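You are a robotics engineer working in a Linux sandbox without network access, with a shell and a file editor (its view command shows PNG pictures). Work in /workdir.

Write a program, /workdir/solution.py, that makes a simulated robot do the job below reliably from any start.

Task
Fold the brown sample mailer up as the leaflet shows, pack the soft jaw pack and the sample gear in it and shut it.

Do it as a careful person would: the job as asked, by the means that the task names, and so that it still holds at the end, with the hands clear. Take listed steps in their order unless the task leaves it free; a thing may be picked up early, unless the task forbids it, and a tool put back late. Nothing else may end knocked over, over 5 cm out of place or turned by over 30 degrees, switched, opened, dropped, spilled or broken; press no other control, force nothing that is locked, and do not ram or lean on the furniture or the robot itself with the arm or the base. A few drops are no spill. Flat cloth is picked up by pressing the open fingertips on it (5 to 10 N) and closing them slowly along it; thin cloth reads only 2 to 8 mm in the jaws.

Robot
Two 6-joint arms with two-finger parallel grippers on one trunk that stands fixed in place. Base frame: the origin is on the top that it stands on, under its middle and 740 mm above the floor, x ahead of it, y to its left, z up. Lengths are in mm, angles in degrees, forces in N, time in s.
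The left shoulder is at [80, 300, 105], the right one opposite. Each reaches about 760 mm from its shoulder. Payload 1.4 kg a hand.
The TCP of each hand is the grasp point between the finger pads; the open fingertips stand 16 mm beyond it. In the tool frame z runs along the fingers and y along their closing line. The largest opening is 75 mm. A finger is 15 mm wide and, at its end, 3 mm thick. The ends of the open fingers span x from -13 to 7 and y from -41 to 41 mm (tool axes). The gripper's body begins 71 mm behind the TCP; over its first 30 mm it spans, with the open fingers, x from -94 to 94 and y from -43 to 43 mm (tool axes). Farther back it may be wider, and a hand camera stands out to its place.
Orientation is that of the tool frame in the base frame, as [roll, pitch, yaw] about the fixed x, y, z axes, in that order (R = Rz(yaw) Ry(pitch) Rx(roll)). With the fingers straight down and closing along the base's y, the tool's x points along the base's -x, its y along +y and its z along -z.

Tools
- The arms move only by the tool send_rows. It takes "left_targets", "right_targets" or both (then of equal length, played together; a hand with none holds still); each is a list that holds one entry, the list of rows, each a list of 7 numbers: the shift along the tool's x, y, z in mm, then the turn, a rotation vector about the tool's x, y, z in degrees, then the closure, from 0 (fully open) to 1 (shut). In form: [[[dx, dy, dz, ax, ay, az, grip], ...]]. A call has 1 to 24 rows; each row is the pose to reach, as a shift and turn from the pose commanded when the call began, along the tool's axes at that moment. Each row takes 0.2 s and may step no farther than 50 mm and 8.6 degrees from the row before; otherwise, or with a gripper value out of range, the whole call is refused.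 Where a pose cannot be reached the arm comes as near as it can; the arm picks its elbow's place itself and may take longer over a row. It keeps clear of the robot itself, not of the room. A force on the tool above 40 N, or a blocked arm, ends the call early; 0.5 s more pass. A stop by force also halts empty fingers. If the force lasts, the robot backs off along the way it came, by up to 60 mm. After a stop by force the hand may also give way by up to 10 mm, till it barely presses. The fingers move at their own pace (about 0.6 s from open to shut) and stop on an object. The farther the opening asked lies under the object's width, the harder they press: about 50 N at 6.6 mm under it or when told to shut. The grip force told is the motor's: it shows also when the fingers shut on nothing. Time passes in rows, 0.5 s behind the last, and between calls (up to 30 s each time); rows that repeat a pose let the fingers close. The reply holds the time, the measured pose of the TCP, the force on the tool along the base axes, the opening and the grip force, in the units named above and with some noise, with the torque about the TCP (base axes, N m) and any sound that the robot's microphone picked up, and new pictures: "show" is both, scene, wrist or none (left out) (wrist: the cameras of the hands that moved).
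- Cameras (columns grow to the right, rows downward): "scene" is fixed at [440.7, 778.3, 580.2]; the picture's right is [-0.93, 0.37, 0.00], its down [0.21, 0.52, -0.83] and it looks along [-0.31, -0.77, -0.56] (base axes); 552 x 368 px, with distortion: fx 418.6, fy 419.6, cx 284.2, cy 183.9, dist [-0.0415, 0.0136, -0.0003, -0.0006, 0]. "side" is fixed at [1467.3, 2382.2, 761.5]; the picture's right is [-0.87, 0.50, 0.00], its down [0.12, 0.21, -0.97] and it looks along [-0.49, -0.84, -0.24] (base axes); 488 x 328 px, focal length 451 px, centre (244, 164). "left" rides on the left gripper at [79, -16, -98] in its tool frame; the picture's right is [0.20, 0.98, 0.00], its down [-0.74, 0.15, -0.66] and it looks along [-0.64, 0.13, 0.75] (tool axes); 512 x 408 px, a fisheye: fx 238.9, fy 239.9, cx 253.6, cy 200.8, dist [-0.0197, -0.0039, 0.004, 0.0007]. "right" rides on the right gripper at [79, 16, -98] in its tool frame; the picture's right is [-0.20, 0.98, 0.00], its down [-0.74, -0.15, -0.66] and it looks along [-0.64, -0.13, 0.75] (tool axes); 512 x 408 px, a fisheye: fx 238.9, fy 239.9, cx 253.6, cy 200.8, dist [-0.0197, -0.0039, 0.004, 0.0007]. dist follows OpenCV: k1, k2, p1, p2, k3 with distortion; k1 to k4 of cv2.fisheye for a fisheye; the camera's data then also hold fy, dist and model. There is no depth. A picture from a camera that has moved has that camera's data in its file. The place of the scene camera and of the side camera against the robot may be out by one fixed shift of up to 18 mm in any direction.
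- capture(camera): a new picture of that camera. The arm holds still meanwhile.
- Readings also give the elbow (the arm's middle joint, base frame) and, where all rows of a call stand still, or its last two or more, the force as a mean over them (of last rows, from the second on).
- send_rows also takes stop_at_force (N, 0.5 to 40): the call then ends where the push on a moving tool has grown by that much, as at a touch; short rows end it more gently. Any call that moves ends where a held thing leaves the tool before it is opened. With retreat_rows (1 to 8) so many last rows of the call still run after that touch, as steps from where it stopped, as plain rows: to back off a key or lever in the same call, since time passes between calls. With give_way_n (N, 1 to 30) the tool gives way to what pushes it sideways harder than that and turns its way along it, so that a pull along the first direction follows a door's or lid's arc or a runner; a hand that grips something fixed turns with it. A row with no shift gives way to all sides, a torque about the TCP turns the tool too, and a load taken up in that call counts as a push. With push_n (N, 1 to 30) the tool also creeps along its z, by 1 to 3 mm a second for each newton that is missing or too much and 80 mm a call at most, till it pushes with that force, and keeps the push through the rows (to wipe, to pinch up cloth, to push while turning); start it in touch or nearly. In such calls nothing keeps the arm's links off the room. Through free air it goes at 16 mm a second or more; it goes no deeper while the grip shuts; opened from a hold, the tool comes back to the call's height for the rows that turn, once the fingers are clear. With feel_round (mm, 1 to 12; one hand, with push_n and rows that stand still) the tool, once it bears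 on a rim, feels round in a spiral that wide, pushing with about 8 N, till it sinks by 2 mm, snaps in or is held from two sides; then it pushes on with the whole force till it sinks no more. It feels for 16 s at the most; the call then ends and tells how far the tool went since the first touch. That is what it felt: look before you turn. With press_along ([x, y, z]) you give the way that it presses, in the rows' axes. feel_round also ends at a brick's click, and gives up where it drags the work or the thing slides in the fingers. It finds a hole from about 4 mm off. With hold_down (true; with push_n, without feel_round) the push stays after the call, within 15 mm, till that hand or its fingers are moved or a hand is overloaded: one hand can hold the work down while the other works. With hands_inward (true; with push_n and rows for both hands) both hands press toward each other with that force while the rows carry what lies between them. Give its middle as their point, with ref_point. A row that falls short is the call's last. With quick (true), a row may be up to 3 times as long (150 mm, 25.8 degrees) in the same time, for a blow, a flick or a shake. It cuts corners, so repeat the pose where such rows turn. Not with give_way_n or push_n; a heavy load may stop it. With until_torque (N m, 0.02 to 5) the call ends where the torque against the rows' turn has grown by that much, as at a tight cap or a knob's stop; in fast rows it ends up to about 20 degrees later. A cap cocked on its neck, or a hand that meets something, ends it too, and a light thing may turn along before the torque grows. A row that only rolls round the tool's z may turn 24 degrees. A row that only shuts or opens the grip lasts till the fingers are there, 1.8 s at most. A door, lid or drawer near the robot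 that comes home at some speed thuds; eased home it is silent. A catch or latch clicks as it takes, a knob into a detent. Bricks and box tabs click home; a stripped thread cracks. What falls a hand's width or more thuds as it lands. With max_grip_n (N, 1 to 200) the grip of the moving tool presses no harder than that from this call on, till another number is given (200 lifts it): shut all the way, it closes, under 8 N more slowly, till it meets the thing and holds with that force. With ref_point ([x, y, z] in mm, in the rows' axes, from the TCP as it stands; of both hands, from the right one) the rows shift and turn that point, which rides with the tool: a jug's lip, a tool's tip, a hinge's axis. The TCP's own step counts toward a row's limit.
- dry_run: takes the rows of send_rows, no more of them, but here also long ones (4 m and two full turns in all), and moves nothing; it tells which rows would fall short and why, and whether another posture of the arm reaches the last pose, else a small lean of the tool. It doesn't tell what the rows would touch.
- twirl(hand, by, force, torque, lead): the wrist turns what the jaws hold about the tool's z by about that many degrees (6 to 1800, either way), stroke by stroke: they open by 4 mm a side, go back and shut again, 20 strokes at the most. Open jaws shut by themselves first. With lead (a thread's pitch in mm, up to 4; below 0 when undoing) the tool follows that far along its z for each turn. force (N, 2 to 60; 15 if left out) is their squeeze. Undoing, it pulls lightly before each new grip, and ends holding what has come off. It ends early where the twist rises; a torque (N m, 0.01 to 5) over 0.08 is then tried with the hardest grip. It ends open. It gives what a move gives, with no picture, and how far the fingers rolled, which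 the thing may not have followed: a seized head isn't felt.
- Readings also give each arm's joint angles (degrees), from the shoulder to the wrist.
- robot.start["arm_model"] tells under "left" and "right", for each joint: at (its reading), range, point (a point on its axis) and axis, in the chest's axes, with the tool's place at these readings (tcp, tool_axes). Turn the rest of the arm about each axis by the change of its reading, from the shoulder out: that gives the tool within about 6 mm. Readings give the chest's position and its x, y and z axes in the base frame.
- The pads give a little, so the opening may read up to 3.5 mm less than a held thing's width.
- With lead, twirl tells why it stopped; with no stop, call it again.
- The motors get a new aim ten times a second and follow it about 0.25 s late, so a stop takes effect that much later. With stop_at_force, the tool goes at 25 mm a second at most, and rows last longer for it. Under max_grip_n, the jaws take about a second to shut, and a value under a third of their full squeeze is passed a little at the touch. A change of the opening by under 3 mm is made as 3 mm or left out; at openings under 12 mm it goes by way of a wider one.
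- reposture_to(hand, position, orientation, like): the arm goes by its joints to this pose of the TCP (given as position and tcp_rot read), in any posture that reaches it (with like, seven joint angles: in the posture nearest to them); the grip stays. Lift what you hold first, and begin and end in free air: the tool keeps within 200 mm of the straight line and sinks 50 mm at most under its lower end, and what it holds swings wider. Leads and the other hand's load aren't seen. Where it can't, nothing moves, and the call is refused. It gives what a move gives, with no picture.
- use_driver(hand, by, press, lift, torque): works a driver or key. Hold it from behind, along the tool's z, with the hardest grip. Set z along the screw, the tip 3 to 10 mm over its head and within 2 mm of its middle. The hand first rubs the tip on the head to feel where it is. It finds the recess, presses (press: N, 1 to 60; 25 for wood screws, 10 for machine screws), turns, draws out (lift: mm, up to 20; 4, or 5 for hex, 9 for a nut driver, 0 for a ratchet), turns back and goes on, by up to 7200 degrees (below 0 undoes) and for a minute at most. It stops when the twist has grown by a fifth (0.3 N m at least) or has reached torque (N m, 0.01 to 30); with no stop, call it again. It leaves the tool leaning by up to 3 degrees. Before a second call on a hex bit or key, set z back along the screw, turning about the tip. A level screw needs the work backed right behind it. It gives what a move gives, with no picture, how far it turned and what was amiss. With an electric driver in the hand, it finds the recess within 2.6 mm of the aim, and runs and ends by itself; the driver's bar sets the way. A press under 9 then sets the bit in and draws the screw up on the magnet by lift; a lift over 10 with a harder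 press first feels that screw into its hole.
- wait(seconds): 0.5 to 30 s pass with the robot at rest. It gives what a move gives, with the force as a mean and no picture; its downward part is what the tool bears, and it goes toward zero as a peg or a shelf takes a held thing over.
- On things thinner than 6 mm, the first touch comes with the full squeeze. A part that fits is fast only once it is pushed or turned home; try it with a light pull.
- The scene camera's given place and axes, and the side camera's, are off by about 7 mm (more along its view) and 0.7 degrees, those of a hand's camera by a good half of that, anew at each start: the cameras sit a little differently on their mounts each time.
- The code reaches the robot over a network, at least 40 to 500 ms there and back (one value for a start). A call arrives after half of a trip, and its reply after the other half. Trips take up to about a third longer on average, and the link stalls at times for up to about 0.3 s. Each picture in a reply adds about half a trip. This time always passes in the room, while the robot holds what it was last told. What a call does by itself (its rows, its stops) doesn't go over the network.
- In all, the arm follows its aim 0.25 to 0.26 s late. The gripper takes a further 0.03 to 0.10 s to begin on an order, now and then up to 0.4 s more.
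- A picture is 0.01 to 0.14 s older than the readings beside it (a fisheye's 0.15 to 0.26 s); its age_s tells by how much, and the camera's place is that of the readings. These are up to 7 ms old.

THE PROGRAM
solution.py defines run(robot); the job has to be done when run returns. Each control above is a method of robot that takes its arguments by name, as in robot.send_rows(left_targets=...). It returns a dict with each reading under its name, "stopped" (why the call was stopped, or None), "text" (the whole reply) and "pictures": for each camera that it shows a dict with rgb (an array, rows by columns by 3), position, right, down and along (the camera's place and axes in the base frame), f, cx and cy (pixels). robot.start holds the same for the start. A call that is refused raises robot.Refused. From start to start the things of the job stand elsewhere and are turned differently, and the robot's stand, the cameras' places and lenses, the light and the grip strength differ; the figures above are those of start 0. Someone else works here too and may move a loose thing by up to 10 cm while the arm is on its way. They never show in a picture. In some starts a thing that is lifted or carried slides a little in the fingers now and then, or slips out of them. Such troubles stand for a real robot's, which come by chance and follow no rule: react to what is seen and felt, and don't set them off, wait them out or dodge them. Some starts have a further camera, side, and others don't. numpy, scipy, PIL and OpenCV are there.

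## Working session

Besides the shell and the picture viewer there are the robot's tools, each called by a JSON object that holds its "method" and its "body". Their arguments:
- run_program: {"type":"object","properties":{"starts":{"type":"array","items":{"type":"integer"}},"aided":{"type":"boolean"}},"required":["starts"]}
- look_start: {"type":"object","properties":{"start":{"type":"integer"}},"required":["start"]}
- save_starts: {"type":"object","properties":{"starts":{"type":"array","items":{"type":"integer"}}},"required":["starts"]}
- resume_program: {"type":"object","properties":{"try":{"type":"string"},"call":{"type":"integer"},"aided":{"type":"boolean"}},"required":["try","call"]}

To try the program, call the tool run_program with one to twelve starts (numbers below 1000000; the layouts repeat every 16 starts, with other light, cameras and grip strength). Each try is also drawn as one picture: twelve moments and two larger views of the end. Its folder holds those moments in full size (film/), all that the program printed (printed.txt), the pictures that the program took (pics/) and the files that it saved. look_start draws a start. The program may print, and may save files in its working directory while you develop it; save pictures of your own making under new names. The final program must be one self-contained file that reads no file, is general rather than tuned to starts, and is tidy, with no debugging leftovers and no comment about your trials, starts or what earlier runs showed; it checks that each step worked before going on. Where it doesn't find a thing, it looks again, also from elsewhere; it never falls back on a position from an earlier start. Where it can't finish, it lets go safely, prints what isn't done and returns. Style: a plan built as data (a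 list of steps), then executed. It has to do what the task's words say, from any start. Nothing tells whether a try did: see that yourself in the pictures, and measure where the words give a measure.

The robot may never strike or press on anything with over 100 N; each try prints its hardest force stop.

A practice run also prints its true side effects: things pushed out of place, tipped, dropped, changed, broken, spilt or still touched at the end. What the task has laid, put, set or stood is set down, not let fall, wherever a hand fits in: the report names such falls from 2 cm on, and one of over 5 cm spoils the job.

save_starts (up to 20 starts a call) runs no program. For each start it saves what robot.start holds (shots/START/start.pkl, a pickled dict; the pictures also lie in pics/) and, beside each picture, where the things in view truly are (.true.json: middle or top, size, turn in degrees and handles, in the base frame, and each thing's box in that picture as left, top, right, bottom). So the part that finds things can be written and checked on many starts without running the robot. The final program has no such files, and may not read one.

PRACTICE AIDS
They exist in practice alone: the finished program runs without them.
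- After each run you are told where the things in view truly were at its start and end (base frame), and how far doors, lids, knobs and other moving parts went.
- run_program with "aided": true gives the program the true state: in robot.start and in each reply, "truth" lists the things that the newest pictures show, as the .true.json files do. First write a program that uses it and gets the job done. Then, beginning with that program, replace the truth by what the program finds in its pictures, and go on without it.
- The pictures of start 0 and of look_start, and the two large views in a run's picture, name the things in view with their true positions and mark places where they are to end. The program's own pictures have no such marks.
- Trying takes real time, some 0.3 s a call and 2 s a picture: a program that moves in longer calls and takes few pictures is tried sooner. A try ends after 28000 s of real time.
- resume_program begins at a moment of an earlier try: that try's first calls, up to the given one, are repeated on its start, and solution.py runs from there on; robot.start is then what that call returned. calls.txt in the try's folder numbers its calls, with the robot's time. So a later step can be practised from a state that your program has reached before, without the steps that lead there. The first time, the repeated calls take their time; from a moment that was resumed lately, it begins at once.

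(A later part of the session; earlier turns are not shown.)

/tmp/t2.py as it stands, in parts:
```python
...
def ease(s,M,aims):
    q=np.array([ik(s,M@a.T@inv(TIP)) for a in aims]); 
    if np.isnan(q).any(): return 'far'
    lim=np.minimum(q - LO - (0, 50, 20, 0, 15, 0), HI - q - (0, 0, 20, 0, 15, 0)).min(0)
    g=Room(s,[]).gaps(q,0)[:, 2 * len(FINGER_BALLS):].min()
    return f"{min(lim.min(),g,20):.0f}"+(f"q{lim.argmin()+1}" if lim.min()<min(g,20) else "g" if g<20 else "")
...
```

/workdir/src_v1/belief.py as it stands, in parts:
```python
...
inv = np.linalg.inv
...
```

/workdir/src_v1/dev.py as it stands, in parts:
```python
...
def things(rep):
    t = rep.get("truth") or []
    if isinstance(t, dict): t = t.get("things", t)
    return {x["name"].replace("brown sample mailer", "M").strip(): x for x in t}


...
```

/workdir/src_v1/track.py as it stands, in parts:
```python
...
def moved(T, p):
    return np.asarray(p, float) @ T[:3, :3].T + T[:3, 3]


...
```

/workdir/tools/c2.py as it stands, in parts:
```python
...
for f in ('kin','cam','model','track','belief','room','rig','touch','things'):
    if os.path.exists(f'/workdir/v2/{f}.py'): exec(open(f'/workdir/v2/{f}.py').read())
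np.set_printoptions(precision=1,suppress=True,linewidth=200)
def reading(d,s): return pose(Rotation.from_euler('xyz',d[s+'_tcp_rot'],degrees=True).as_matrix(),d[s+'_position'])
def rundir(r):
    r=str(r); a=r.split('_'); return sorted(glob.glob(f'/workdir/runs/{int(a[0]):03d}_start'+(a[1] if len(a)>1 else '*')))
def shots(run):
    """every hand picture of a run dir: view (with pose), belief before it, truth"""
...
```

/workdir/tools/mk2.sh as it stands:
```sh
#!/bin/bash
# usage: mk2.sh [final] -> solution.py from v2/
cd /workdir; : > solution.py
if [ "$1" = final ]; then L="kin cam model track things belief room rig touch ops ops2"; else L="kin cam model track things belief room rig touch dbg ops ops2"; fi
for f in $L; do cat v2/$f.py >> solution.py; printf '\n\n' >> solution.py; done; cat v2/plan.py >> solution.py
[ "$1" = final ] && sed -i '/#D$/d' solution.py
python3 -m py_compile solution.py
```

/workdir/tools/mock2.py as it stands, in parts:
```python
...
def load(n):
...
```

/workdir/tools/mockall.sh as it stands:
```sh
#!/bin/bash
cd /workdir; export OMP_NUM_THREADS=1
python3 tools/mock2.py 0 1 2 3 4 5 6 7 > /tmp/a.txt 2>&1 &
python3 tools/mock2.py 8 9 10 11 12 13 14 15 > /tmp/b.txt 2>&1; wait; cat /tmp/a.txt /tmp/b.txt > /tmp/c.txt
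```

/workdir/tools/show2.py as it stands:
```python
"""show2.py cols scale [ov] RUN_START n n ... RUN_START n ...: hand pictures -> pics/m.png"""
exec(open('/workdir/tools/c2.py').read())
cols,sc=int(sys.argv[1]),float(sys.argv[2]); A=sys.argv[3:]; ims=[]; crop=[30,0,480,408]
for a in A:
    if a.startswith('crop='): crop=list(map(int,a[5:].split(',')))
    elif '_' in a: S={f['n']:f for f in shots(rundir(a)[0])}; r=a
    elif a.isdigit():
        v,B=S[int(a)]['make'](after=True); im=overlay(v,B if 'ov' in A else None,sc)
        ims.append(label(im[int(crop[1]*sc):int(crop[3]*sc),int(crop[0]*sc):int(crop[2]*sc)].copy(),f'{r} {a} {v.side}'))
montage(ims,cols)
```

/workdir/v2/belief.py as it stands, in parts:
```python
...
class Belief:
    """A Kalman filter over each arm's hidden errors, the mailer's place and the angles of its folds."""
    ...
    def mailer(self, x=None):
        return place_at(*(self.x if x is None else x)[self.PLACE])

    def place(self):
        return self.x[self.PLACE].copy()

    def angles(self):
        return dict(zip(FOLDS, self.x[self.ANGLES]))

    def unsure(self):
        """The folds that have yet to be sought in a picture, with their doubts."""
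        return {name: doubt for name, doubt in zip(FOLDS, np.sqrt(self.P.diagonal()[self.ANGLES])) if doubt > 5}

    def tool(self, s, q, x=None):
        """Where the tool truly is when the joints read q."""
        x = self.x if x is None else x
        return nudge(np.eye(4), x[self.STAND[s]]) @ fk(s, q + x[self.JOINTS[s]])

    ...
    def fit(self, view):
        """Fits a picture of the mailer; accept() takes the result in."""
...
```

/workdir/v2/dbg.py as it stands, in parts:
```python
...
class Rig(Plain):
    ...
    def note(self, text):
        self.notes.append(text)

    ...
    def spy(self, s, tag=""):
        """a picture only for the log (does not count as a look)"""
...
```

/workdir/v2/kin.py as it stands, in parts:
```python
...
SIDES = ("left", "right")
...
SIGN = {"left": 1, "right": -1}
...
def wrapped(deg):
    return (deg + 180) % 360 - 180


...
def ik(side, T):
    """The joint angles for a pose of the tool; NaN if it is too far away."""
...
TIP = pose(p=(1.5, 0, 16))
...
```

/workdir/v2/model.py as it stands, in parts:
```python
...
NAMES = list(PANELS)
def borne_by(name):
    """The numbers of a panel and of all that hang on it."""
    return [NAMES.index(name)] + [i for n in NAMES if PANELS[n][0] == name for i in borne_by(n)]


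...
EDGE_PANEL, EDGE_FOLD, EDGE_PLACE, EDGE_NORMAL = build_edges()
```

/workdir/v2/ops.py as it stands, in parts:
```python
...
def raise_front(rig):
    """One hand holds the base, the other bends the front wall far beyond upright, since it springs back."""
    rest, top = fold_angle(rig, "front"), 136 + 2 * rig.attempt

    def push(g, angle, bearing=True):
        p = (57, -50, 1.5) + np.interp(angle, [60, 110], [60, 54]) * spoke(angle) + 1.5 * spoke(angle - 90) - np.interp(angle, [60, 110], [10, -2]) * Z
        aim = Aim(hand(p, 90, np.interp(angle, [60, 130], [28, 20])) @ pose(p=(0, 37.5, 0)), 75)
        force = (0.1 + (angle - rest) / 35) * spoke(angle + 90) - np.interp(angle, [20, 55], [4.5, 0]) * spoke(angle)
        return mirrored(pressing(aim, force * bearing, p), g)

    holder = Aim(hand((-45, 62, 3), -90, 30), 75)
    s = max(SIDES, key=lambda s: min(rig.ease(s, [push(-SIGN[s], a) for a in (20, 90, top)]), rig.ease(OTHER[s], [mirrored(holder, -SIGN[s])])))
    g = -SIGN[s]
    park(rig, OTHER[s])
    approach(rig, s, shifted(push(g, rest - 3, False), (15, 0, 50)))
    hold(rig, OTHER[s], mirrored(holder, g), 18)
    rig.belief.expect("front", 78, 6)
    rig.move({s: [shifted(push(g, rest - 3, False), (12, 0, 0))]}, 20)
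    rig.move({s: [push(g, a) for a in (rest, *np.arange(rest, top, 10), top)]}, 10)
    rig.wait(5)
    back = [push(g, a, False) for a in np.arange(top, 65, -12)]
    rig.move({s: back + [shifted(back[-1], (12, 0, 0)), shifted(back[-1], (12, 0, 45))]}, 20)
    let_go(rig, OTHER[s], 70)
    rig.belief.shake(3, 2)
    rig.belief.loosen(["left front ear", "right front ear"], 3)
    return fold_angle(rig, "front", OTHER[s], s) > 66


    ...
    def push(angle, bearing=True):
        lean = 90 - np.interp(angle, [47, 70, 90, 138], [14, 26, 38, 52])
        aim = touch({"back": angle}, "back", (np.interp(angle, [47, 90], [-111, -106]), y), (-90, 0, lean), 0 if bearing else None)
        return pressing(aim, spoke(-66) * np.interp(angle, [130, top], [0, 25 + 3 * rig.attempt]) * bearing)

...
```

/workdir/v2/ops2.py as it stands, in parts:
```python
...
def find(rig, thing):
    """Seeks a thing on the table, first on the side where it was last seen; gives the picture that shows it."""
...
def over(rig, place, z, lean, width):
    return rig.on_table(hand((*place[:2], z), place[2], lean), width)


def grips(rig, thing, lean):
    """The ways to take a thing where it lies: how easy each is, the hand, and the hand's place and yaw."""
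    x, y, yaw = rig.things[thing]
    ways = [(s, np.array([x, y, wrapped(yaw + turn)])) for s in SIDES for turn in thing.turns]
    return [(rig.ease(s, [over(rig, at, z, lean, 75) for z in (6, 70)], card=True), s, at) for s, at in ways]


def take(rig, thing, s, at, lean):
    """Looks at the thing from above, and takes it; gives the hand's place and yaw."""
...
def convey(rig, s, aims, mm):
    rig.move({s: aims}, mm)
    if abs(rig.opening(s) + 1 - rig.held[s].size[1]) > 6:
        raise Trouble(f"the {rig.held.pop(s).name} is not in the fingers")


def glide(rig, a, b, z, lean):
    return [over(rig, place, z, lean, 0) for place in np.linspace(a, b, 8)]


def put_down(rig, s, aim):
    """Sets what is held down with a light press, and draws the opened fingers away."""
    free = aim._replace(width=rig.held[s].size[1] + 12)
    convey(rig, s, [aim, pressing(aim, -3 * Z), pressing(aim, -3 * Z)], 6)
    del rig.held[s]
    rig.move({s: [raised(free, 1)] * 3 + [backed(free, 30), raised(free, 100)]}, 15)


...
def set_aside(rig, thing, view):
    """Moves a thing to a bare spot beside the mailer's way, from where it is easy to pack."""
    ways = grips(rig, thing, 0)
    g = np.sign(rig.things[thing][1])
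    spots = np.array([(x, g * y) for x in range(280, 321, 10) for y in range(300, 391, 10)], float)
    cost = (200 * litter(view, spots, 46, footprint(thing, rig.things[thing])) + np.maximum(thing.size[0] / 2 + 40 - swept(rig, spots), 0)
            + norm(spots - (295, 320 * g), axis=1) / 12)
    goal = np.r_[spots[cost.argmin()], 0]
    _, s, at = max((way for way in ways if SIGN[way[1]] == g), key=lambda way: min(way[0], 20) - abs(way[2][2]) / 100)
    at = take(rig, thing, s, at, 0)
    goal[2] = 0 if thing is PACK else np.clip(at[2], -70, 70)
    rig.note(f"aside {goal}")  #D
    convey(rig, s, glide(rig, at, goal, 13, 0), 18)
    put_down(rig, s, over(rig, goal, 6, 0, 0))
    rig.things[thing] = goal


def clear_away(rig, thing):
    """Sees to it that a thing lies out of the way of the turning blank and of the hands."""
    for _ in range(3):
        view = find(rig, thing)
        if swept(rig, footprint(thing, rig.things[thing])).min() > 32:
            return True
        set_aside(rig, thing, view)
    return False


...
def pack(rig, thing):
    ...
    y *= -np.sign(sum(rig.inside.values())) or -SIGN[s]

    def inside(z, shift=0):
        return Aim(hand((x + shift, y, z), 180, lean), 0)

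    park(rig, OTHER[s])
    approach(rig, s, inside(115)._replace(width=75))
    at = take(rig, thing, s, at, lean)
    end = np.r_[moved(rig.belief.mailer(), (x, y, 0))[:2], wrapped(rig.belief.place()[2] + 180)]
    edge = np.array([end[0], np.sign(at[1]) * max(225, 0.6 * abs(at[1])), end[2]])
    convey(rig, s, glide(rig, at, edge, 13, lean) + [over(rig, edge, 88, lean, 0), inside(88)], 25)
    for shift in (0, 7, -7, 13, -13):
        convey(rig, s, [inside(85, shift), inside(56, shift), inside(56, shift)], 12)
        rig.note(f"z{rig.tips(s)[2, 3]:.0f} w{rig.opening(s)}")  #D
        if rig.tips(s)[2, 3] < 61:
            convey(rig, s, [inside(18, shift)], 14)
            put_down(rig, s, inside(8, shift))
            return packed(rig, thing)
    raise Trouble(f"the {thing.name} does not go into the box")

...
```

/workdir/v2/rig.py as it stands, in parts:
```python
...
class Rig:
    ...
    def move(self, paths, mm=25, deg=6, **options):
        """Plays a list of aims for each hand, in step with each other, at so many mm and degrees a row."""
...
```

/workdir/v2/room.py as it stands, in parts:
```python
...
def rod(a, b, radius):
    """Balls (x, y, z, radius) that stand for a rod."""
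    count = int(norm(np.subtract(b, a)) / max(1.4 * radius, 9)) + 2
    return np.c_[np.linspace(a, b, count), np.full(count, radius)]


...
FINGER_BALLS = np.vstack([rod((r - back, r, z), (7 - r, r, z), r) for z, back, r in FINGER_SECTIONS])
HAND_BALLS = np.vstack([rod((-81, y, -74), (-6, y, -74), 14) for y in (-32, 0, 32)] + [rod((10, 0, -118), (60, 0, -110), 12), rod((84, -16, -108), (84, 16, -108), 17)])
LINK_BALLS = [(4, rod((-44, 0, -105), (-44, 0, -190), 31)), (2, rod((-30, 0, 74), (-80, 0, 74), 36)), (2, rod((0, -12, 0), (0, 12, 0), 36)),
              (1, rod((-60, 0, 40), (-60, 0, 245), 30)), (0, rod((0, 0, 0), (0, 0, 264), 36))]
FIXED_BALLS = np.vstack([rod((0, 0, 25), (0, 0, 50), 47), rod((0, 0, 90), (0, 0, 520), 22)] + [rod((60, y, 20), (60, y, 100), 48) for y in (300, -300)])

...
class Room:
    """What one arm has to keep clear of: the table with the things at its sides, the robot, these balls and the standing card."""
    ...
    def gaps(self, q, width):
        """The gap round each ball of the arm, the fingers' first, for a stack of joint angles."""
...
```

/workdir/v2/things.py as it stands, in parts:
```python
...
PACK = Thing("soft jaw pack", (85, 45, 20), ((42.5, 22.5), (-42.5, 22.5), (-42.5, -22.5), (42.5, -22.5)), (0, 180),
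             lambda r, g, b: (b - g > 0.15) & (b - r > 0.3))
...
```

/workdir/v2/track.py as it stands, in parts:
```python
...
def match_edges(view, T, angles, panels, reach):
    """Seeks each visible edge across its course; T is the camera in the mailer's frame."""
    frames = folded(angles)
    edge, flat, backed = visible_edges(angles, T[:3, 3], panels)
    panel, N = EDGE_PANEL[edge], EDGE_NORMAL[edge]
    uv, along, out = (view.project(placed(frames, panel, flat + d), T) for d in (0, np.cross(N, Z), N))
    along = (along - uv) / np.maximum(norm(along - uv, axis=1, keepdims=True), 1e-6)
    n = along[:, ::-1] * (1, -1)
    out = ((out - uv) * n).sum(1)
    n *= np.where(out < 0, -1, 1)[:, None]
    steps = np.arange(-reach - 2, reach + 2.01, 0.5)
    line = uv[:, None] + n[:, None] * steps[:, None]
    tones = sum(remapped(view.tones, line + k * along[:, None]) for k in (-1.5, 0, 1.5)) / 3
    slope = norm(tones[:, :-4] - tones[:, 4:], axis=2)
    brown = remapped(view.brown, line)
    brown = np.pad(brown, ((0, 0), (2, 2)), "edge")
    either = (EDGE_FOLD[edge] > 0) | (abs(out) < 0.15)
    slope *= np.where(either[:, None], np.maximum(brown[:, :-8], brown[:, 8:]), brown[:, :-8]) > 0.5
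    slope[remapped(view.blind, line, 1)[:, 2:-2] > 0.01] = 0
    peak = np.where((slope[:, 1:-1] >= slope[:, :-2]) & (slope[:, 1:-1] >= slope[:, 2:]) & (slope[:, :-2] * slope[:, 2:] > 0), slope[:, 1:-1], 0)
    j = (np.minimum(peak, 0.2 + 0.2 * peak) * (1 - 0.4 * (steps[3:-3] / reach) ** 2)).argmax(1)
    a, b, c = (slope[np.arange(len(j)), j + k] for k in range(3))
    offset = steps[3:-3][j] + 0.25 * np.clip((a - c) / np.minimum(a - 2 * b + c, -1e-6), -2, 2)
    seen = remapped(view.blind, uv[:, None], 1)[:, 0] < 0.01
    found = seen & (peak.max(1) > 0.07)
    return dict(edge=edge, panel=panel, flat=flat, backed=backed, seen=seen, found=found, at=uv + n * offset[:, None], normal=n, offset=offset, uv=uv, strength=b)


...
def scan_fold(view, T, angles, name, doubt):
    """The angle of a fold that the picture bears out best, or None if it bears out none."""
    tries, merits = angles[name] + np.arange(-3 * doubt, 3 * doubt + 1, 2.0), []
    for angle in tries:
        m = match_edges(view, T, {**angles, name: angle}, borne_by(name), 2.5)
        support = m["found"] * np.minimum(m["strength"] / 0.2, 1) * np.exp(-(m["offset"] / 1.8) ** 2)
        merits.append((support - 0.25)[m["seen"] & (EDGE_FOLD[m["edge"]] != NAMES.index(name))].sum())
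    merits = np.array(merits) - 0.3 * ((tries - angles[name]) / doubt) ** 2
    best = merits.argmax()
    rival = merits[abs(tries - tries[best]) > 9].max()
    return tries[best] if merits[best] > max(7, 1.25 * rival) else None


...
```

```bash
cd /workdir && cat > tools/trace.py <<'E'
"""trace.py RUN_START a b: where the fingertips were (mailer frame by belief) after each call"""
exec(open('/workdir/tools/c2.py').read())
L=pickle.load(open(rundir(sys.argv[1])[0]+'/log.pkl','rb')); a,b=map(int,sys.argv[2:4]); last={}; before={}
v=lambda a:",".join(f"{x:.0f}" for x in a)
for l in L:
    last.update(l['d'])
    if not a<=l['n']<=b: continue
    B=Belief(l['mounts']); B.x=l['x']; o=[]
    for s in SIDES:
        q=ik(s,reading(last,s)); T=inv(B.mailer())@B.tool(s,q)@TIP; A=inv(B.mailer())@B.tool(s,l['goal'][s])@TIP
        if s in before and abs(before[s]-q).max()<0.3 and s not in l['pics']: continue
        before[s]=q
        o.append(f"{s[0]}({v(T[:3,3])}) e({v((T-A)[:3,3])}) w{last[s+'_gripper_width']:.0f} F({v(np.array(last[s+'_contact_force'])@B.mailer()[:3,:3])})")
    f=l.get('fits'); M=l['fresh'].get('M')
    print(l['n'],l['name'][:4],*o,*([f"fit {x[1]:.2f}/{x[2]}" for x in f] if f else []),f"M({v(B.place())})" if l['pics'] else '',f"true({v([*M['centre'][:2],M['yaw']-90])})" if M else '',*[x[:150] for x in l['d']['text'].split('\n') if any(w in x for w in ('stopped','heard','out of reach'))])
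E
python3 tools/trace.py 59_4 54 74; python3 tools/trace.py 59_1 72 80;  python3 tools/trace.py 59_1 105 143; python3 tools/show2.py 3 1 ov 59_4 63 65 73 59_1 142 143 147
```

```text
54 send l(141,169,121) e(1,-0,1) w73 F(-1,1,0) r(-51,-399,120) e(1,-1,-0) w74 F(-1,-0,-0)  
55 send l(88,-37,42) e(1,-2,-1) w60 F(0,1,1)  
56 capt l(88,-37,42) e(1,-2,-1) w60 F(0,1,1) fit 0.89/160 M(221,94,19) true(217,94,18)
57 send l(92,-35,10) e(-0,0,0) w60 F(-1,2,-2)  
58 send l(84,-37,2) e(2,-2,1) w60 F(2,-1,2)  
59 send l(85,-39,1) e(1,-2,-1) w57 F(2,1,15)  
60 send l(77,-38,20) e(-1,-1,-0) w56 F(4,0,12)  
61 wait  
62 send l(80,-38,63) e(-1,-0,2) w75 F(0,-1,-1)  
63 capt l(80,-38,63) e(-1,-0,2) w75 F(0,-1,-1) fit 0.91/162 M(222,94,19) true(216,93,18)
64 send l(93,50,56) e(0,-0,-0) w75 F(-0,-0,0)  
65 capt l(93,50,56) e(0,-0,-0) w75 F(-0,-0,0) fit 0.71/294 M(221,94,18) true(216,93,18)
66 send r(-45,-60,28) e(0,2,0) w74 F(-1,-0,-0)  
67 send r(-46,-65,2) e(-1,-3,-1) w74 F(-2,-1,23)  
68 send l(88,51,4) e(-1,1,-2) w75 F(1,1,3)  
69 send l(-33,60,37) e(-14,10,-5) w75 F(1,-0,0)  
70 wait  
71 send l(48,50,98) e(1,-0,2) w75 F(-0,0,-0)  
72 send r(-46,-61,75) e(-1,1,2) w74 F(-1,-1,-1)  
73 capt r(-46,-61,75) e(-1,1,2) w74 F(-1,-1,-1) fit 0.72/221 M(221,93,18) true(216,94,19)
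74 capt l(48,50,98) e(1,-0,2) w75 F(-0,0,-0) fit 0.76/242 M(221,93,19) true(216,94,19)
72 send l(-65,186,119) e(-1,-2,-1) w75 F(1,-0,-0) r(62,-269,3) e(0,-3,-3) w52 F(-0,0,1)  
73 send r(61,-266,13) e(-0,0,0) w52 F(-0,-1,-2)  
74 send r(93,-279,12) e(-207,73,-1) w52 F(1,1,0)   right hand out of reach, approached as far as the arm can: row 4 (row 4: the arm would meet the robot's body; short by 3.0 mm and 0.0 degrees)
75 repo  
76 repo  
77 send l(-86,193,164) e(-0,0,-0) w75 F(-0,-0,-1)  
78 send r(92,-279,12) e(-0,0,-1) w52 F(0,0,-1)  
79 send r(93,-280,5) e(0,-1,-2) w52 F(-0,-1,-1)   right hand out of reach, approached as far as the arm can: row 2 (row 2: the arm would meet the robot's body; short by 4.0 mm and 0.0 degrees)
80 repo  
105 send l(-63,189,120) e(1,0,0) w75 F(-1,0,-0) r(287,-299,120) e(-0,0,-0) w73 F(-0,-0,0)  
106 send l(89,-72,43) e(2,-2,1) w62 F(0,-0,0)  
107 capt l(89,-72,43) e(2,-2,1) w62 F(0,-0,0) fit 0.94/159 M(242,110,-36) true(240,112,-36)
108 send l(92,-70,10) e(-1,0,0) w62 F(-4,0,0)  
109 send l(88,-72,3) e(6,-2,2) w59 F(2,2,2)  
110 send l(89,-73,1) e(2,-1,0) w52 F(3,0,15)  
111 send l(80,-72,16) e(-2,0,-4) w46 F(4,0,10)  
112 wait  
113 send l(85,-71,60) e(-0,0,-1) w75 F(1,-1,-1)  
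114 capt l(85,-71,60) e(-0,0,-1) w75 F(1,-1,-1) fit 0.98/126 M(242,110,-36) true(238,113,-36)
115 send l(88,-70,43) e(1,0,1) w63 F(2,-1,-0)  
116 capt l(88,-70,43) e(1,0,1) w63 F(2,-1,-0) fit 0.92/168 M(240,112,-36) true(238,113,-36)
117 send l(92,-69,10) e(-1,1,1) w63 F(-1,1,-0)  
118 send l(88,-72,3) e(7,-2,2) w63 F(4,-0,2)  
119 send l(92,-73,1) e(3,-2,0) w48 F(2,-0,15)  
120 send l(82,-73,15) e(-1,-1,-5) w45 F(5,-2,10)  
121 wait  
122 send l(86,-72,61) e(-1,-0,-0) w75 F(-2,1,-1)  
123 capt l(86,-72,61) e(-1,-0,-0) w75 F(-2,1,-1) fit 0.97/125 M(240,112,-36) true(233,117,-37)
124 send l(87,-70,43) e(-1,-0,-0) w60 F(-0,1,0)  
125 capt l(87,-70,43) e(-1,-0,-0) w60 F(-0,1,0) fit 0.94/163 M(236,115,-37) true(233,117,-37)
126 send l(92,-70,10) e(-0,-0,0) w60 F(2,-1,0)  
127 send l(87,-72,2) e(5,-2,2) w60 F(3,1,3)  
128 send l(88,-73,1) e(2,-2,-1) w53 F(2,-1,15)  
129 send l(80,-72,21) e(-1,-0,0) w53 F(4,-1,13)  
130 wait  
131 send l(83,-72,61) e(-0,0,0) w74 F(-1,0,-0)  
132 capt l(83,-72,61) e(-0,0,0) w74 F(-1,0,-0) fit 0.98/128 M(236,115,-37) true(233,117,-37)
133 send l(92,50,57) e(-0,-0,1) w74 F(-1,-0,-1)  
134 capt l(92,50,57) e(-0,-0,1) w74 F(-1,-0,-1) fit 0.82/287 M(236,116,-37) true(233,117,-37)
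135 send r(-37,-82,60) e(8,-20,32) w73 F(1,-2,-1)  
136 send r(-45,-61,28) e(-0,1,0) w73 F(0,0,-1)  
137 send r(-45,-66,2) e(-0,-4,-1) w73 F(-1,1,18)  
138 send l(88,49,5) e(-1,-1,-1) w74 F(0,0,2)  
139 send l(-45,49,37) e(-26,-1,-5) w74 F(1,1,0)  
140 wait  
141 send l(48,50,98) e(1,-0,2) w74 F(0,-0,-0)  
142 send r(-46,-61,75) e(-1,1,2) w73 F(1,-0,-1)  
143 capt r(-46,-61,75) e(-1,1,2) w73 F(1,-0,-1) fit 0.74/368 M(235,116,-37) true(233,118,-36)Traceback (most recent call last):
  File "/workdir/tools/show2.py", line 8, in <module>
    v,B=S[int(a)]['make'](after=True); im=overlay(v,B if 'ov' in A else None,sc)
        ~^^^^^^^^
KeyError: 142
```

```bash
cd /workdir && sed -n '/^def pressing/,/^def /p;/    def move/,/    def call/p' src/rig.py | head -90; grep -h -A12 -i "^left\|^right" runs/021_start4/printed.txt | head -40; grep -l "raise_front(" runs/*/solution.py | head -3
```

```text
def pressing(aim, force, at=None):
    """The aim with a further force, which acts at a point or else between the fingertips."""
    lever = np.zeros(3) if at is None else np.asarray(at) - aim.T[:3, 3]
    return aim._replace(load=aim.load + [force, np.cross(lever, force) / 1000])


def shifted(aim, by):
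    def move(self, paths, mm=25, deg=6, by_joints=False, **options):
        """Plays a list of aims for each hand, in step with each other, at so many mm and degrees a row."""
        rows = {s: [] for s in paths}
        here = {s: self.aim(s) for s in paths}
        for k in range(max(len(p) for p in paths.values())):
            there = {s: p[min(k, len(p) - 1)] for s, p in paths.items()}
            spans = np.array([apart(here[s].T, there[s].T) for s in paths]) / (mm, deg)
            pushes = [np.linalg.norm(here[s].load - there[s].load) / 5 for s in paths]
            count = int(np.ceil(max(spans.max() * (1.3 if by_joints else 1), *pushes, 0.5)))
            for s in paths:
                a, b = here[s], there[s]
                qa, qb = self.solve(s, a.T), self.solve(s, b.T)
                for t in np.arange(1, count + 1) / count:
                    q = qa + (qb - qa) * t if by_joints else self.solve(s, between(a.T, b.T, t))
                    load = (a.load + (b.load - a.load) * t) @ self.belief.mailer()[:3, :3].T
                    rows[s].append((self.command(s, q, load), b.width))
            here = there
        return self.send(rows, **options)

    def command(self, s, q, load):
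        """The pose to command so that the soft joints come to q while the fingertips press with that load."""
        self.drag[s] = np.clip(self.drag[s] + (q - self.goal[s]) / 0.5, -1, 1)
        self.goal[s], self.load[s] = q, load
        J = jacobian(s, q, (fk(s, q) @ TIP)[:3, 3])
        lead = J.T @ np.r_[load[0] / 1000, load[1]] / STIFFNESS
        lead /= max(1, np.linalg.norm(J[:3] @ lead) / LONGEST_LEAD)
        return fk(s, np.clip(q + np.degrees(lead) + FRICTION * self.drag[s], LO + 0.5, HI - 0.5))

    def send(self, rows, **options):
        steps, before = {s: [] for s in rows}, dict(self.sent)
        for k in range(len(next(iter(rows.values())))):
            count = int(np.ceil(max(max(np.divide(apart(before[s], rows[s][k][0]), (140, 25) if options.get("quick") else (48, 8.4))) for s in rows) + 1e-6))
            for s in rows:
                T, width = rows[s][k]
                steps[s] += [(between(before[s], T, t), width) for t in np.arange(1, count + 1) / count]
                before[s] = T
        for k in range(0, len(next(iter(steps.values()))), 24):
            targets = {}
            for s, part in steps.items():
                part = part[k:k + 24]
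                targets[s + "_targets"] = [[[*difference(self.sent[s], T).tolist(), float(np.clip(1 - w / 75, 0, 1))] for T, w in part]]
                self.sent[s], self.width[s] = part[-1]
            reply = self.call("send_rows", **targets, **options)
            slipped = re.match(r"stopped in row (\d+).*left the tool", reply["stopped"] or "")
            if slipped:
                left = {s: part[k + int(slipped[1]) - 1:] for s, part in steps.items()}
                left = {s: left.get(s) or [(self.sent[s], self.width[s])] * len(next(iter(left.values()))) for s in SIDES}
                self.sent = {s: self.reading(s) for s in SIDES}
                return self.send(left)
            if reply["stopped"] or "out of reach" in reply["text"]:
                for s in SIDES:
                    self.reset(s)
                raise Trouble(reply["stopped"] or [line for line in reply["text"].split("\n") if "out of reach" in line][0])

    def grip(self, s, width, rows=2, **options):
        self.send({s: [(self.sent[s], width)] * rows}, **options)

    def picture(self, s):
        return View(self.call("capture", camera=s)["pictures"][s])

    def look(self, s, fingertips=False):
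        view, width = self.picture(s), self.last[s + "_gripper_width"]
        if fingertips:
            pixels = find_fingertips(view, self.belief.mount(s), width)
            if pixels is not None:
                self.belief.see_fingertips(s, view, pixels, width)
        fit = self.belief.fit(s, self.joints(s), view)
        if fit["score"] > 0.4:
            self.belief.accept(fit)
        return fit
left -35 -1
20 33s pinched: l tip[ 88.  -36.9   2. ] err[ 2.9 -1.9  0.8] w56.1 gf12.9 F[ 0.9 -0.1 17.2] Q[ 3 55 -1] M[217.0, 94.0, 2.0] 18.0 t0 
22 35s tilted: l tip[ 75.1 -37.1  25.2] err[ 0.4 -2.1 -0.7] w55.9 gf11.8 F[ 4.4 -0.4 13.2] Q[ 2 30 -2] M[217.0, 93.0, 2.0] 18.0 t0 front=47
25 40s free: M[217.0, 93.0, 2.0] 18.0 t0 front=20
left
34 64s held: l tip[-18.1  49.8  41.7] err[ 0.2 -0.2 -0.4] w75.0 gf0.8 F[ 2.7 -0.8  2.4] Q[-3 -9 -8] M[217.0, 94.0, 2.0] 19.0 t0 front=134
37 71s free: M[217.0, 94.0, 2.0] 19.0 t0 front=78
39 71s expected [224.1  92.3  18.3] seen [223.9  94.   18.4] score 0.65: M[217.0, 94.0, 2.0] 19.0 t0 front=78
mark front 39
left [-1, -35]
43 84s gripped: l tip[64.2 37.6 33.1] err[-0.8  2.6 -3.5] w2.5 gf27.6 F[ 0.5 -0.8  0.3] Q[2 3 3] M[217.0, 94.0, 2.0] 19.0 t0 front=78
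47 91s expected [260. 100.  90.] seen [259.2 110.2  90.8] score 0.72: M[255.0, 109.0, 2.0] -269.0 t0 front=78
mark p1 47
52 102s pinched: l tip[ -89.7 -103.1    1.7] err[-5.9 -1.1  0.5] w48.1 gf5.7 F[-1.  -0.2 15.3] Q[  2 -44   2] M[255.0, 109.0, 2.0] -269.0 t0 front=78
54 105s tilted: l tip[ -67.7 -104.4   22.6] err[ 0.9 -2.4 -6.5] w48.4 gf0.2 F[-1.7 -1.3 10.2] Q[-6  3  6] M[254.0, 117.0, 2.0] -267.0 t0 front=78
56 111s held: l tip[ -67.6 -104.4   22.5] err[ 1.  -2.4 -6.6] w48.4 gf0.1 F[-2.3 -0.5  9.6] Q[ 1  0 -1] M[254.0, 117.0, 2.0] -267.0 t0 front=78
59 117s free: M[253.0, 120.0, 2.0] -267.0 t0 
61 117s expected [260.1 109.1  90.8] seen [257.9 118.7  93.1] score 0.61: M[253.0, 120.0, 2.0] -267.0 t0 
mark pinched 61
runs/021_start4/solution.py
runs/022_start4/solution.py
runs/023_start4/solution.py
```

```bash
cd /workdir && cat > /tmp/t3.py <<'E'
exec(open('/workdir/tools/c2.py').read())
def merits(view,T,angles,name,tries):
    out=[]
    for angle in tries:
        m = match_edges(view, T, {**angles, name: angle}, borne_by(name), 2.5)
        support = m["found"] * np.minimum(m["strength"] / 0.2, 1) * np.exp(-(m["offset"] / 1.8) ** 2)
        out.append((support - 0.25)[m["seen"] & (EDGE_FOLD[m["edge"]] != NAMES.index(name))].sum())
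    return np.array(out)
for r,ns in (('59_4',range(73,132)),('59_1',range(143,148))):
  for f in shots(rundir(r)[0]):
    if f['n'] in ns:
        v,B=f['make'](); fit=B.fit(v); tries=np.arange(0,130,2.); m=merits(v,*fit['state'],'front',tries)
        k=[i for i in m.argsort()[::-1] if m[i]>=m[max(i-4,0):i+5].max()][:3]
        print(r,f['n'],f['s'],f"{fit['score']:.2f}",B.unsure().get('front',0).__round__(),[(tries[i],round(m[i])) for i in k])
E
python3 /tmp/t3.py | sed 's/np.float64//g' | cut -c1-120;  python3 tools/show2.py 3 1 ov 59_4 63 65 73 59_1 143 147 132
```

```text
59_4 73 right 0.72 6 [((18.0), 49), ((98.0), 10), ((82.0), 3)]
59_4 74 left 0.76 6 [((18.0), 59), ((40.0), 15), ((110.0), -4)]
59_4 77 right 0.92 6 [((16.0), 25), ((128.0), 2), ((86.0), -2)]
59_4 78 left 0.73 6 [((16.0), 39), ((82.0), -2), ((96.0), -3)]
59_4 80 right 0.88 6 [((16.0), 34), ((78.0), 4), ((126.0), -1)]
59_4 83 left 0.77 6 [((16.0), 63), ((0.0), 38), ((82.0), 1)]
59_4 86 right 0.75 6 [((16.0), 45), ((128.0), -7), ((98.0), -7)]
59_4 89 left 0.63 6 [((16.0), 8), ((40.0), -10), ((126.0), -16)]
59_4 92 right 0.88 6 [((16.0), 18), ((102.0), 2), ((72.0), -1)]
59_4 95 left 0.78 6 [((18.0), 57), ((46.0), 16), ((104.0), 4)]
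59_4 98 left 0.76 25 [((16.0), 37), ((80.0), -2), ((66.0), -7)]
59_4 99 right 0.88 25 [((16.0), 23), ((128.0), 2), ((88.0), -2)]
59_4 101 left 0.73 0 [((18.0), 50), ((102.0), -9), ((120.0), -10)]
59_4 109 right 0.70 6 [((18.0), 47), ((98.0), 11), ((84.0), 2)]
59_4 110 left 0.75 6 [((18.0), 59), ((96.0), -5), ((108.0), -6)]
59_4 113 right 0.86 6 [((16.0), 27), ((128.0), 3), ((86.0), -2)]
59_4 114 left 0.77 6 [((16.0), 44), ((82.0), -4), ((92.0), -4)]
59_4 116 right 0.87 6 [((18.0), 44), ((78.0), 5), ((122.0), 1)]
59_4 119 left 0.77 6 [((16.0), 61), ((84.0), -4), ((96.0), -5)]
59_4 122 right 0.77 6 [((16.0), 46), ((98.0), 0), ((128.0), -7)]
59_4 125 left 0.67 6 [((16.0), 12), ((40.0), -9), ((52.0), -13)]
59_4 128 right 0.85 6 [((16.0), 20), ((106.0), 7), ((128.0), -1)]
59_4 131 left 0.80 6 [((18.0), 60), ((48.0), 17), ((104.0), 3)]
59_1 143 right 0.86 6 [((18.0), 53), ((96.0), 10), ((78.0), 1)]
59_1 147 left 0.65 0 [((20.0), 48), ((108.0), 4)]
```

View /workdir/pics/m.png

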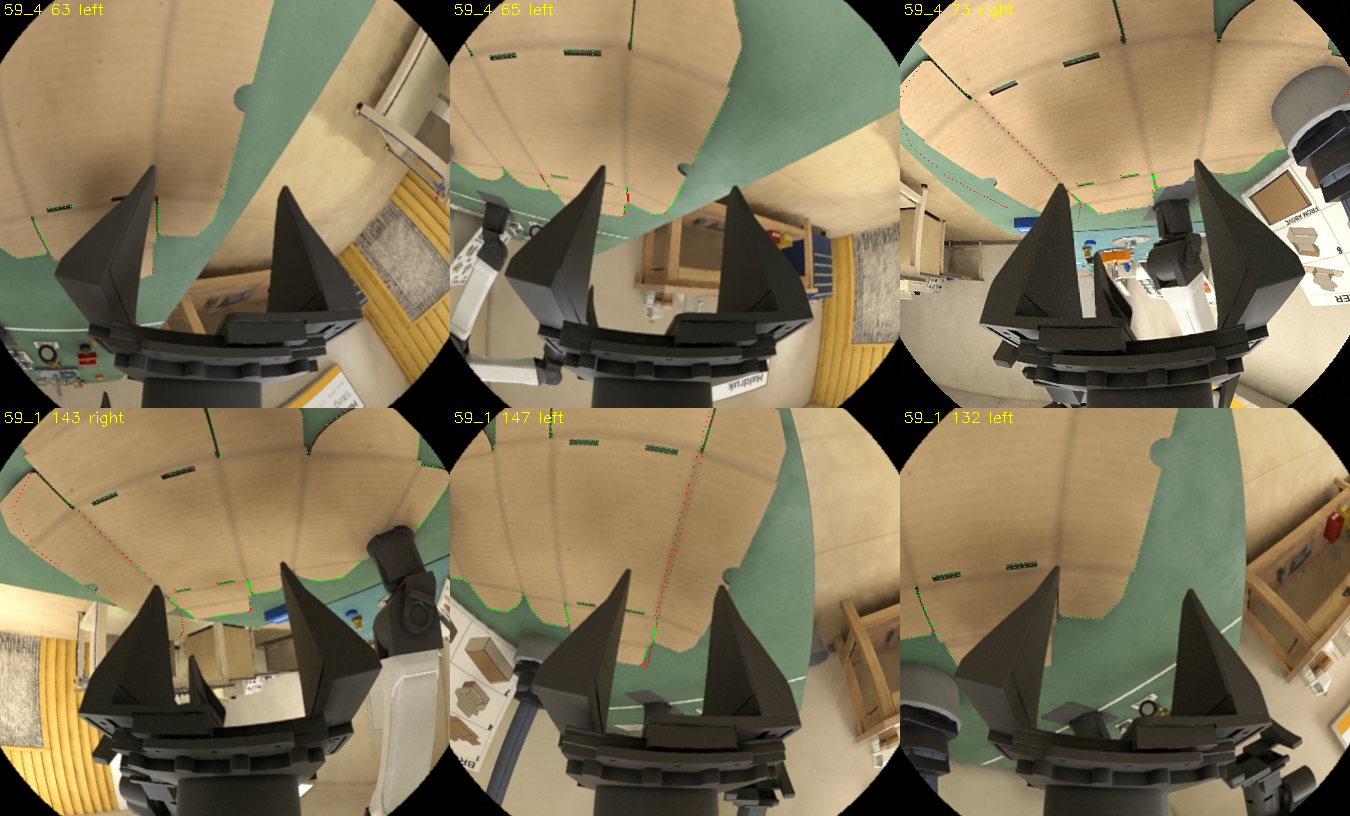

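```bash
cd /workdir && cat > /tmp/t4.py <<'E'
exec(open('/workdir/tools/c2.py').read())
L=pickle.load(open(rundir('59_1')[0]+'/log.pkl','rb'))
for l in L:
    if 70<=l['n']<=84 and 'right_position' in l['d']:
        T=reading(l['d'],'right'); q=ik('right',T); r=Room('right',[]); g=r.gaps(q[None],52)[0][2*len(FINGER_BALLS):]
        print(l['n'],T[:3,3],l['d']['right_tcp_rot'],q,round(r.ease(q[None],52)),g.min().round(),g.argmin())
print(len(HAND_BALLS),[len(b) for _,b in LINK_BALLS])
E
python3 /tmp/t4.py; sed -n 1,60p tools/mock.py | cut -c1-220 | head -50
```

```text
70 [ 132.9 -141.2   52.6] [178.0, -1.0, -125.8] [ 61.5  -8.7 129.5  59.9  87.9   7.3] 25 35.0 20
72 [ 131.6 -141.    22.7] [178.0, -1.1, -125.8] [ 61.8  -6.1 134.6  52.3  87.9   7.6] 20 31.0 20
73 [ 133.  -139.    32.9] [177.9, -0.5, -126.0] [ 61.7  -7.2 132.9  54.5  87.9   7.7] 22 34.0 20
74 [ 151.  -167.3   31.6] [177.9, -0.6, -125.4] [ 53.7 -10.2 135.7  55.1  87.9  -0.9] 19 23.0 21
75 [ 151.  -167.2   31.6] [177.9, -0.6, -125.4] [ 53.7 -10.2 135.7  55.1  87.9  -0.9] 19 23.0 21
76 [ 151.2 -166.7   31.3] [177.9, -0.5, -125.4] [ 53.7 -10.1 135.7  54.9  87.9  -0.9] 19 23.0 21
77 [ 151.1 -166.7   31.3] [177.9, -0.5, -125.4] [ 53.7 -10.2 135.7  54.9  87.9  -0.9] 19 23.0 21
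78 [ 151.1 -166.4   30.7] [177.9, -0.5, -125.3] [ 53.8 -10.  135.8  54.8  87.9  -0.9] 19 23.0 21
79 [ 150.8 -167.5   24.6] [177.9, -0.9, -125.4] [ 53.7  -9.3 136.7  53.4  87.9  -0.9] 18 20.0 21
80 [ 150.7 -167.6   24.6] [177.9, -0.9, -125.4] [ 53.7  -9.3 136.8  53.5  87.9  -0.9] 18 20.0 21
81 [ 150.7 -167.6   24.6] [177.9, -0.9, -125.4] [ 53.7  -9.3 136.8  53.5  87.9  -0.9] 18 20.0 21
82 [ 150.7 -167.6   24.6] [177.9, -0.9, -125.4] [ 53.7  -9.3 136.8  53.5  87.9  -0.9] 18 20.0 21
83 [ 296.1 -300.6  138.6] [-170.3, 26.4, -101.8] [ -7.8 -18.5 117.3  68.5  64.8 -80.9] 19 65.0 30
23 [3, 2, 2, 6, 7]
"""Kinematic mock: checks every intended row (true pose) for limits and clearances. usage: mock.py start [v]"""
exec(open('/workdir/tools/opt.py').read())
class Mock:
    class Refused(Exception): pass
    def __init__(s,n):
        s.start=pickle.load(open(f'/workdir/shots/{n}/start.pkl','rb'))
        s.start['truth']=json.load(open(f'/workdir/shots/{n}/pics/000_scene.true.json'))['things']
        s.T={h:from_rpy(s.start[h+'_position'],s.start[h+'_tcp_rot']) for h in SIDES}; s.g={h:0 for h in SIDES}; s.t=0; s.n=0
    def rep(s):
        s.n+=1
        d=dict(s.start); d['time']=round(s.t,1)
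        for h in SIDES:
            d[h+'_position']=list(s.T[h][:3,3]); d[h+'_tcp_rot']=list(rpy(s.T[h])); d[h+'_gripper_width']=75*(1-s.g[h])
        return d
    def reposture_to(s,hand,position,orientation,**k):
        s.T[hand]=from_rpy(position,orientation); return s.rep()
    def send_rows(s,left_targets=None,right_targets=None,**k):
        for h,r in (('left',left_targets),('right',right_targets)):
            if r: n=len(r[0]); r=r[0][-1]; s.T[h]=s.T[h]@pose(Rot.from_rotvec(np.radians(r[3:6])).as_matrix(),r[:3]); s.g[h]=r[6]
        s.t+=.5+.2*n
        return s.rep()
    def capture(s,camera): return s.rep()
    def wait(s,seconds):
        d=s.rep(); s.t+=seconds
        for h in SIDES:
            if 38<d[h+'_gripper_width']<46: d[h+'_gripper_width']=57
        return d
    def dry_run(s,**k): return s.rep()
def instrument(G,m,LIM=8):
    R=G['Rig']; move,command=R.move,R.command; Q={}
    def cmd(self,s,q,load):
        Q.setdefault(s,[]).append(q); return command(self,s,q,load)
    def mv(self,paths,*a,**k):
        Q.clear(); w0=dict(self.width); out=move(self,paths,*a,**k); M=self.belief.mailer(); ang={n:round(v) for n,v in self.belief.angles().items()}; W={}
        transit=k.get('by_joints') or (len(a)>2 and a[2])
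        for i in range(len(next(iter(Q.values())))):
            aims={s:Aim(inv(M)@self.belief.tool(s,Q[s][i] if s in Q else self.goal[s])@TIP,max(self.width[s],w0[s] if i<3 else 0)) for s in SIDES}
            for key,v in margins(aims,ang,M).items():
                if key!='hh' and key[0] not in [s[0] for s in Q]: continue
                if ('fing' in key and not transit) or v>=LIM or ('card' in key and a[:2]==(20,6)): continue
                W[key]=min(W.get(key,99),round(v))
        if W:
            f=sys._getframe(1); sys.stderr.write(f'call {m.n} {f.f_back.f_code.co_name}>{f.f_code.co_name}:{f.f_lineno} {"T" if transit else ""} {W}\n')
        return out
    R.move,R.command=mv,cmd
    R.look=lambda s,*a,**k:s.call("capture",camera="left") and dict(score=1,x=np.zeros(22)); R.picture=lambda s,*a,**k:s.call('capture',camera='left') and None
    if 'Probe' in G:
        P=G['Probe']; P.cheat=lambda s:None; P.relook=lambda s,*a:[s.call("capture",camera="left") for _ in "ab"]; old=P.resume
        def resume(robot,*a):
            r=old(robot,*a); m.T=dict(r.sent); m.g={h:1-r.width[h]/75 for h in SIDES}; m.n=r.n; return r
```

```bash
cd /workdir && python3 - <<'E'
def sub(p,a,b):
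    p='/workdir/v2/'+p; s=open(p).read(); assert s.count(a)==1,(p,a,s.count(a)); open(p,'w').write(s.replace(a,b))
sub('ops.py',"np.interp(angle, [60, 110], [10, -2]) * Z","np.interp(angle, [0, 20, 60, 110], [-4, 15, 14, -2]) * Z")
sub('ops.py',"    rig.move({s: [push(g, a) for a in (rest, *np.arange(rest, top, 10), top)]}, 10)\n",
"""    rig.move({s: [push(g, rest)] * 4}, 10)
    rig.spy(s, "butt")  #D
    rig.move({s: [push(g, a) for a in np.linspace(rest, 50, 9)]}, 10)
    rig.spy(s, "50")  #D
    rig.move({s: [push(g, a) for a in np.linspace(50, top, 10)]}, 10)
""")
sub('track.py','''    tries, merits = angles[name] + np.arange(-3 * doubt, 3 * doubt + 1, 2.0), []''','''    tries, merits = np.arange(-56, 124, 2.0), []''')
sub('track.py','''np.array(merits) - 0.3 * ((tries - angles[name]) / doubt) ** 2''','''np.array(merits) - np.minimum(0.4 * ((tries - angles[name]) / doubt) ** 2, 7)''')
sub('room.py','''[rod((60, y, 20), (60, y, 100), 48) for y in (300, -300)])''','''[[(60, y, 20, 48), (60, y, 105, 68)] for y in (300, -300)])''')
sub('ops2.py','''def grips(rig, thing, lean):
    """The ways to take a thing where it lies: how easy each is, the hand, and the hand's place and yaw."""
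    x, y, yaw = rig.things[thing]
    ways = [(s, np.array([x, y, wrapped(yaw + turn)])) for s in SIDES for turn in thing.turns]
    return [(rig.ease(s, [over(rig, at, z, lean, 75) for z in (6, 70)], card=True), s, at) for s, at in ways]
''','''def glide(rig, a, b, lean):
    """From one place to another, just clear of the table."""
    return [over(rig, place, 13, lean, 0) for place in np.linspace(a, b, 8)]


def best_grip(rig, thing, lean, goal):
    """How to take a thing and glide it to the place that goal(hand, yaw) gives: how easy it is, the hand, and the hand's place and yaw."""
    x, y, yaw = rig.things[thing]
    ways = [(s, np.array([x, y, wrapped(yaw + turn)])) for s in SIDES for turn in thing.turns]
    ways = [(rig.ease(s, [over(rig, at, z, lean, 75) for z in (6, 70)] + glide(rig, at, goal(s, at[2]), lean), card=True), s, at) for s, at in ways]
    return max(ways, key=lambda way: min(way[0], 14) - abs(way[2][2]) / 40 + SIGN[way[1]] * y / 100)
''')
sub('ops2.py','''def glide(rig, a, b, z, lean):
    return [over(rig, place, z, lean, 0) for place in np.linspace(a, b, 8)]


''','')
sub('ops2.py','''    ways = grips(rig, thing, 0)
''','')
sub('ops2.py','''    goal = np.r_[spots[cost.argmin()], 0]
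    _, s, at = max((way for way in ways if SIGN[way[1]] == g), key=lambda way: min(way[0], 20) - abs(way[2][2]) / 100)
    at = take(rig, thing, s, at, 0)
    goal[2] = 0 if thing is PACK else np.clip(at[2], -70, 70)
    rig.note(f"aside {goal}")  #D
    convey(rig, s, glide(rig, at, goal, 13, 0), 18)
    put_down(rig, s, over(rig, goal, 6, 0, 0))
    rig.things[thing] = goal
''','''
    def goal(s, yaw):
        return np.r_[spots[cost.argmin()], 0 if thing is PACK else np.clip(yaw, -70, 70)]

    _, s, at = best_grip(rig, thing, 0, goal)
    at = take(rig, thing, s, at, 0)
    place = goal(s, at[2])
    rig.note(f"aside {place}")  #D
    convey(rig, s, glide(rig, at, place, 0), 18)
    put_down(rig, s, over(rig, place, 6, 0, 0))
    rig.things[thing] = place
''')
sub('ops2.py','''    for _ in range(3):
        view = find(rig, thing)
        ease, s, at = max(grips(rig, thing, lean), key=lambda way: min(way[0], 14) - abs(way[2][2]) / 40 + SIGN[way[1]] * way[2][1] / 100)
''','''
    def beside(s, yaw=None):
        x, y, turn = rig.belief.place()
        return np.array([max(x, 290), y + 225 * SIGN[s], wrapped(turn + 180)])

    for _ in range(3):
        view = find(rig, thing)
        ease, s, at = best_grip(rig, thing, lean, beside)
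''')
sub('ops2.py','''    end = np.r_[moved(rig.belief.mailer(), (x, y, 0))[:2], wrapped(rig.belief.place()[2] + 180)]
    edge = np.array([end[0], np.sign(at[1]) * max(225, 0.6 * abs(at[1])), end[2]])
    convey(rig, s, glide(rig, at, edge, 13, lean) + [over(rig, edge, 88, lean, 0), inside(88)], 25)
''','''    convey(rig, s, glide(rig, at, beside(s), lean) + [over(rig, beside(s), 88, lean, 0), inside(88)], 25)
''')
E
cat > tools/sub.py <<'E'
def sub(p,a,b):
    p='/workdir/v2/'+p; s=open(p).read(); assert s.count(a)==1,(p,a,s.count(a)); open(p,'w').write(s.replace(a,b))
E
tools/mk2.sh; LOUD=1 tools/mockall.sh; grep -E "^(Cou|Not|mock|Trace)|^1[34]@" /tmp/c.txt | cut -c1-150 | uniq | head -70; grep -E "^   [a-z_<>]+:" /tmp/c.txt | sort | awk '{k=$1; if(!(k in c))e[k]=$0; c[k]++} END{for(k in c)print c[k],e[k]}' | sort -k2
```

```text
13@228 pack 0.95 [0. 0.] z52 w0.0 inside 0.95
14@247 gear 0.95 [0. 0.] z52 w0.0 inside 0.95
mock 0 done 304 calls 633 s; real 10
13@242 pack 0.95 [0. 0.] z52 w0.0 inside 0.95
14@261 gear 0.95 [0. 0.] z52 w0.0 inside 0.95
mock 1 done 318 calls 660 s; real 12
13@237 pack 0.95 [0. 0.] aside [290. 350.   0.] pack 0.95 [0. 0.] z52 w0.0 inside 0.95
14@256 gear 0.95 [0. 0.] z52 w0.0 inside 0.95
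mock 2 done 313 calls 644 s; real 11
13@226 pack 0.95 [0. 0.] z52 w0.0 inside 0.95
14@245 gear 0.95 [0. 0.] z52 w0.0 inside 0.95
mock 3 done 302 calls 625 s; real 10
13@237 pack 0.95 [0. 0.] z52 w0.0 inside 0.95
14@256 gear 0.95 [0. 0.] z52 w0.0 inside 0.95
mock 4 done 313 calls 647 s; real 11
13@237 pack 0.95 [0. 0.] z52 w0.0 inside 0.95
14@256 gear 0.95 [0. 0.] z52 w0.0 inside 0.95
mock 5 done 313 calls 645 s; real 12
13@238 pack 0.95 [0. 0.] z52 w0.0 inside 0.95
14@257 gear 0.95 [0. 0.] z52 w0.0 inside 0.95
mock 6 done 314 calls 651 s; real 11
13@236 pack 0.95 [0. 0.] z52 w0.0 inside 0.95
14@255 gear 0.95 [0. 0.] z52 w0.0 inside 0.95
mock 7 done 312 calls 639 s; real 11
13@240 pack 0.95 [0. 0.] aside [290. 350.   0.] pack 0.95 [0. 0.] z52 w0.0 inside 0.95
14@259 gear 0.95 [0. 0.] z52 w0.0 inside 0.95
mock 8 done 316 calls 656 s; real 11
13@228 pack 0.95 [0. 0.] z52 w0.0 inside 0.95
14@247 gear 0.95 [0. 0.] z52 w0.0 inside 0.95
mock 9 done 304 calls 631 s; real 10
13@227 pack 0.95 [0. 0.] z52 w0.0 inside 0.95
14@246 gear 0.95 [0. 0.] z52 w0.0 inside 0.95
mock 10 done 303 calls 630 s; real 11
13@226 pack 0.95 [0. 0.] z52 w0.0 inside 0.95
14@245 gear 0.95 [0. 0.] z52 w0.0 inside 0.95
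mock 11 done 302 calls 627 s; real 10
13@237 pack 0.95 [0. 0.] z52 w0.0 inside 0.95
14@256 gear 0.95 [0. 0.] z52 w0.0 inside 0.95
mock 12 done 313 calls 654 s; real 11
13@226 pack 0.95 [0. 0.] z52 w0.0 inside 0.95
14@245 gear 0.95 [0. 0.] z52 w0.0 inside 0.95
mock 13 done 302 calls 623 s; real 11
13@236 pack 0.95 [0. 0.] z52 w0.0 inside 0.95
14@255 gear 0.95 [0. 0.] z52 w0.0 inside 0.95
mock 14 done 312 calls 639 s; real 11
13@237 pack 0.95 [0. 0.] aside [290. 350.   0.] pack 0.95 [0. 0.] z52 w0.0 inside 0.95
14@256 gear 0.95 [0. 0.] z52 w0.0 inside 0.95
mock 15 done 313 calls 649 s; real 11
32    approach>travel:793 {'lq4': 6}
16    bring>carry:1145 {'lq6': 7}
16    bring>carry:1149 {'lq6': 6}
3    carry_out>raise_front:1235 {'lbody': (-1, 27)}
3    carry_out>raise_front:1238 {'lbody': (-1, 27)}
23    carry_out>roll_side:1375 {'lbody': (-1, 10)}
16    carry_out>roll_side:1376 {'lbody': (1, 10)}
18    go_watch>travel:793 {'lq4': 4}
16    lift_tuck>pinch_up:1184 {'lq4': 6}
2    set_aside><lambda>:5 {'lbody': (-9, 22)}
1    set_aside>take:1451 {'lbody': (2, 22)}
1    set_aside>take:1457 {'lbody': (-12, 22)}
1    take><lambda>:5 {'lbody': (-11, 22)}
```

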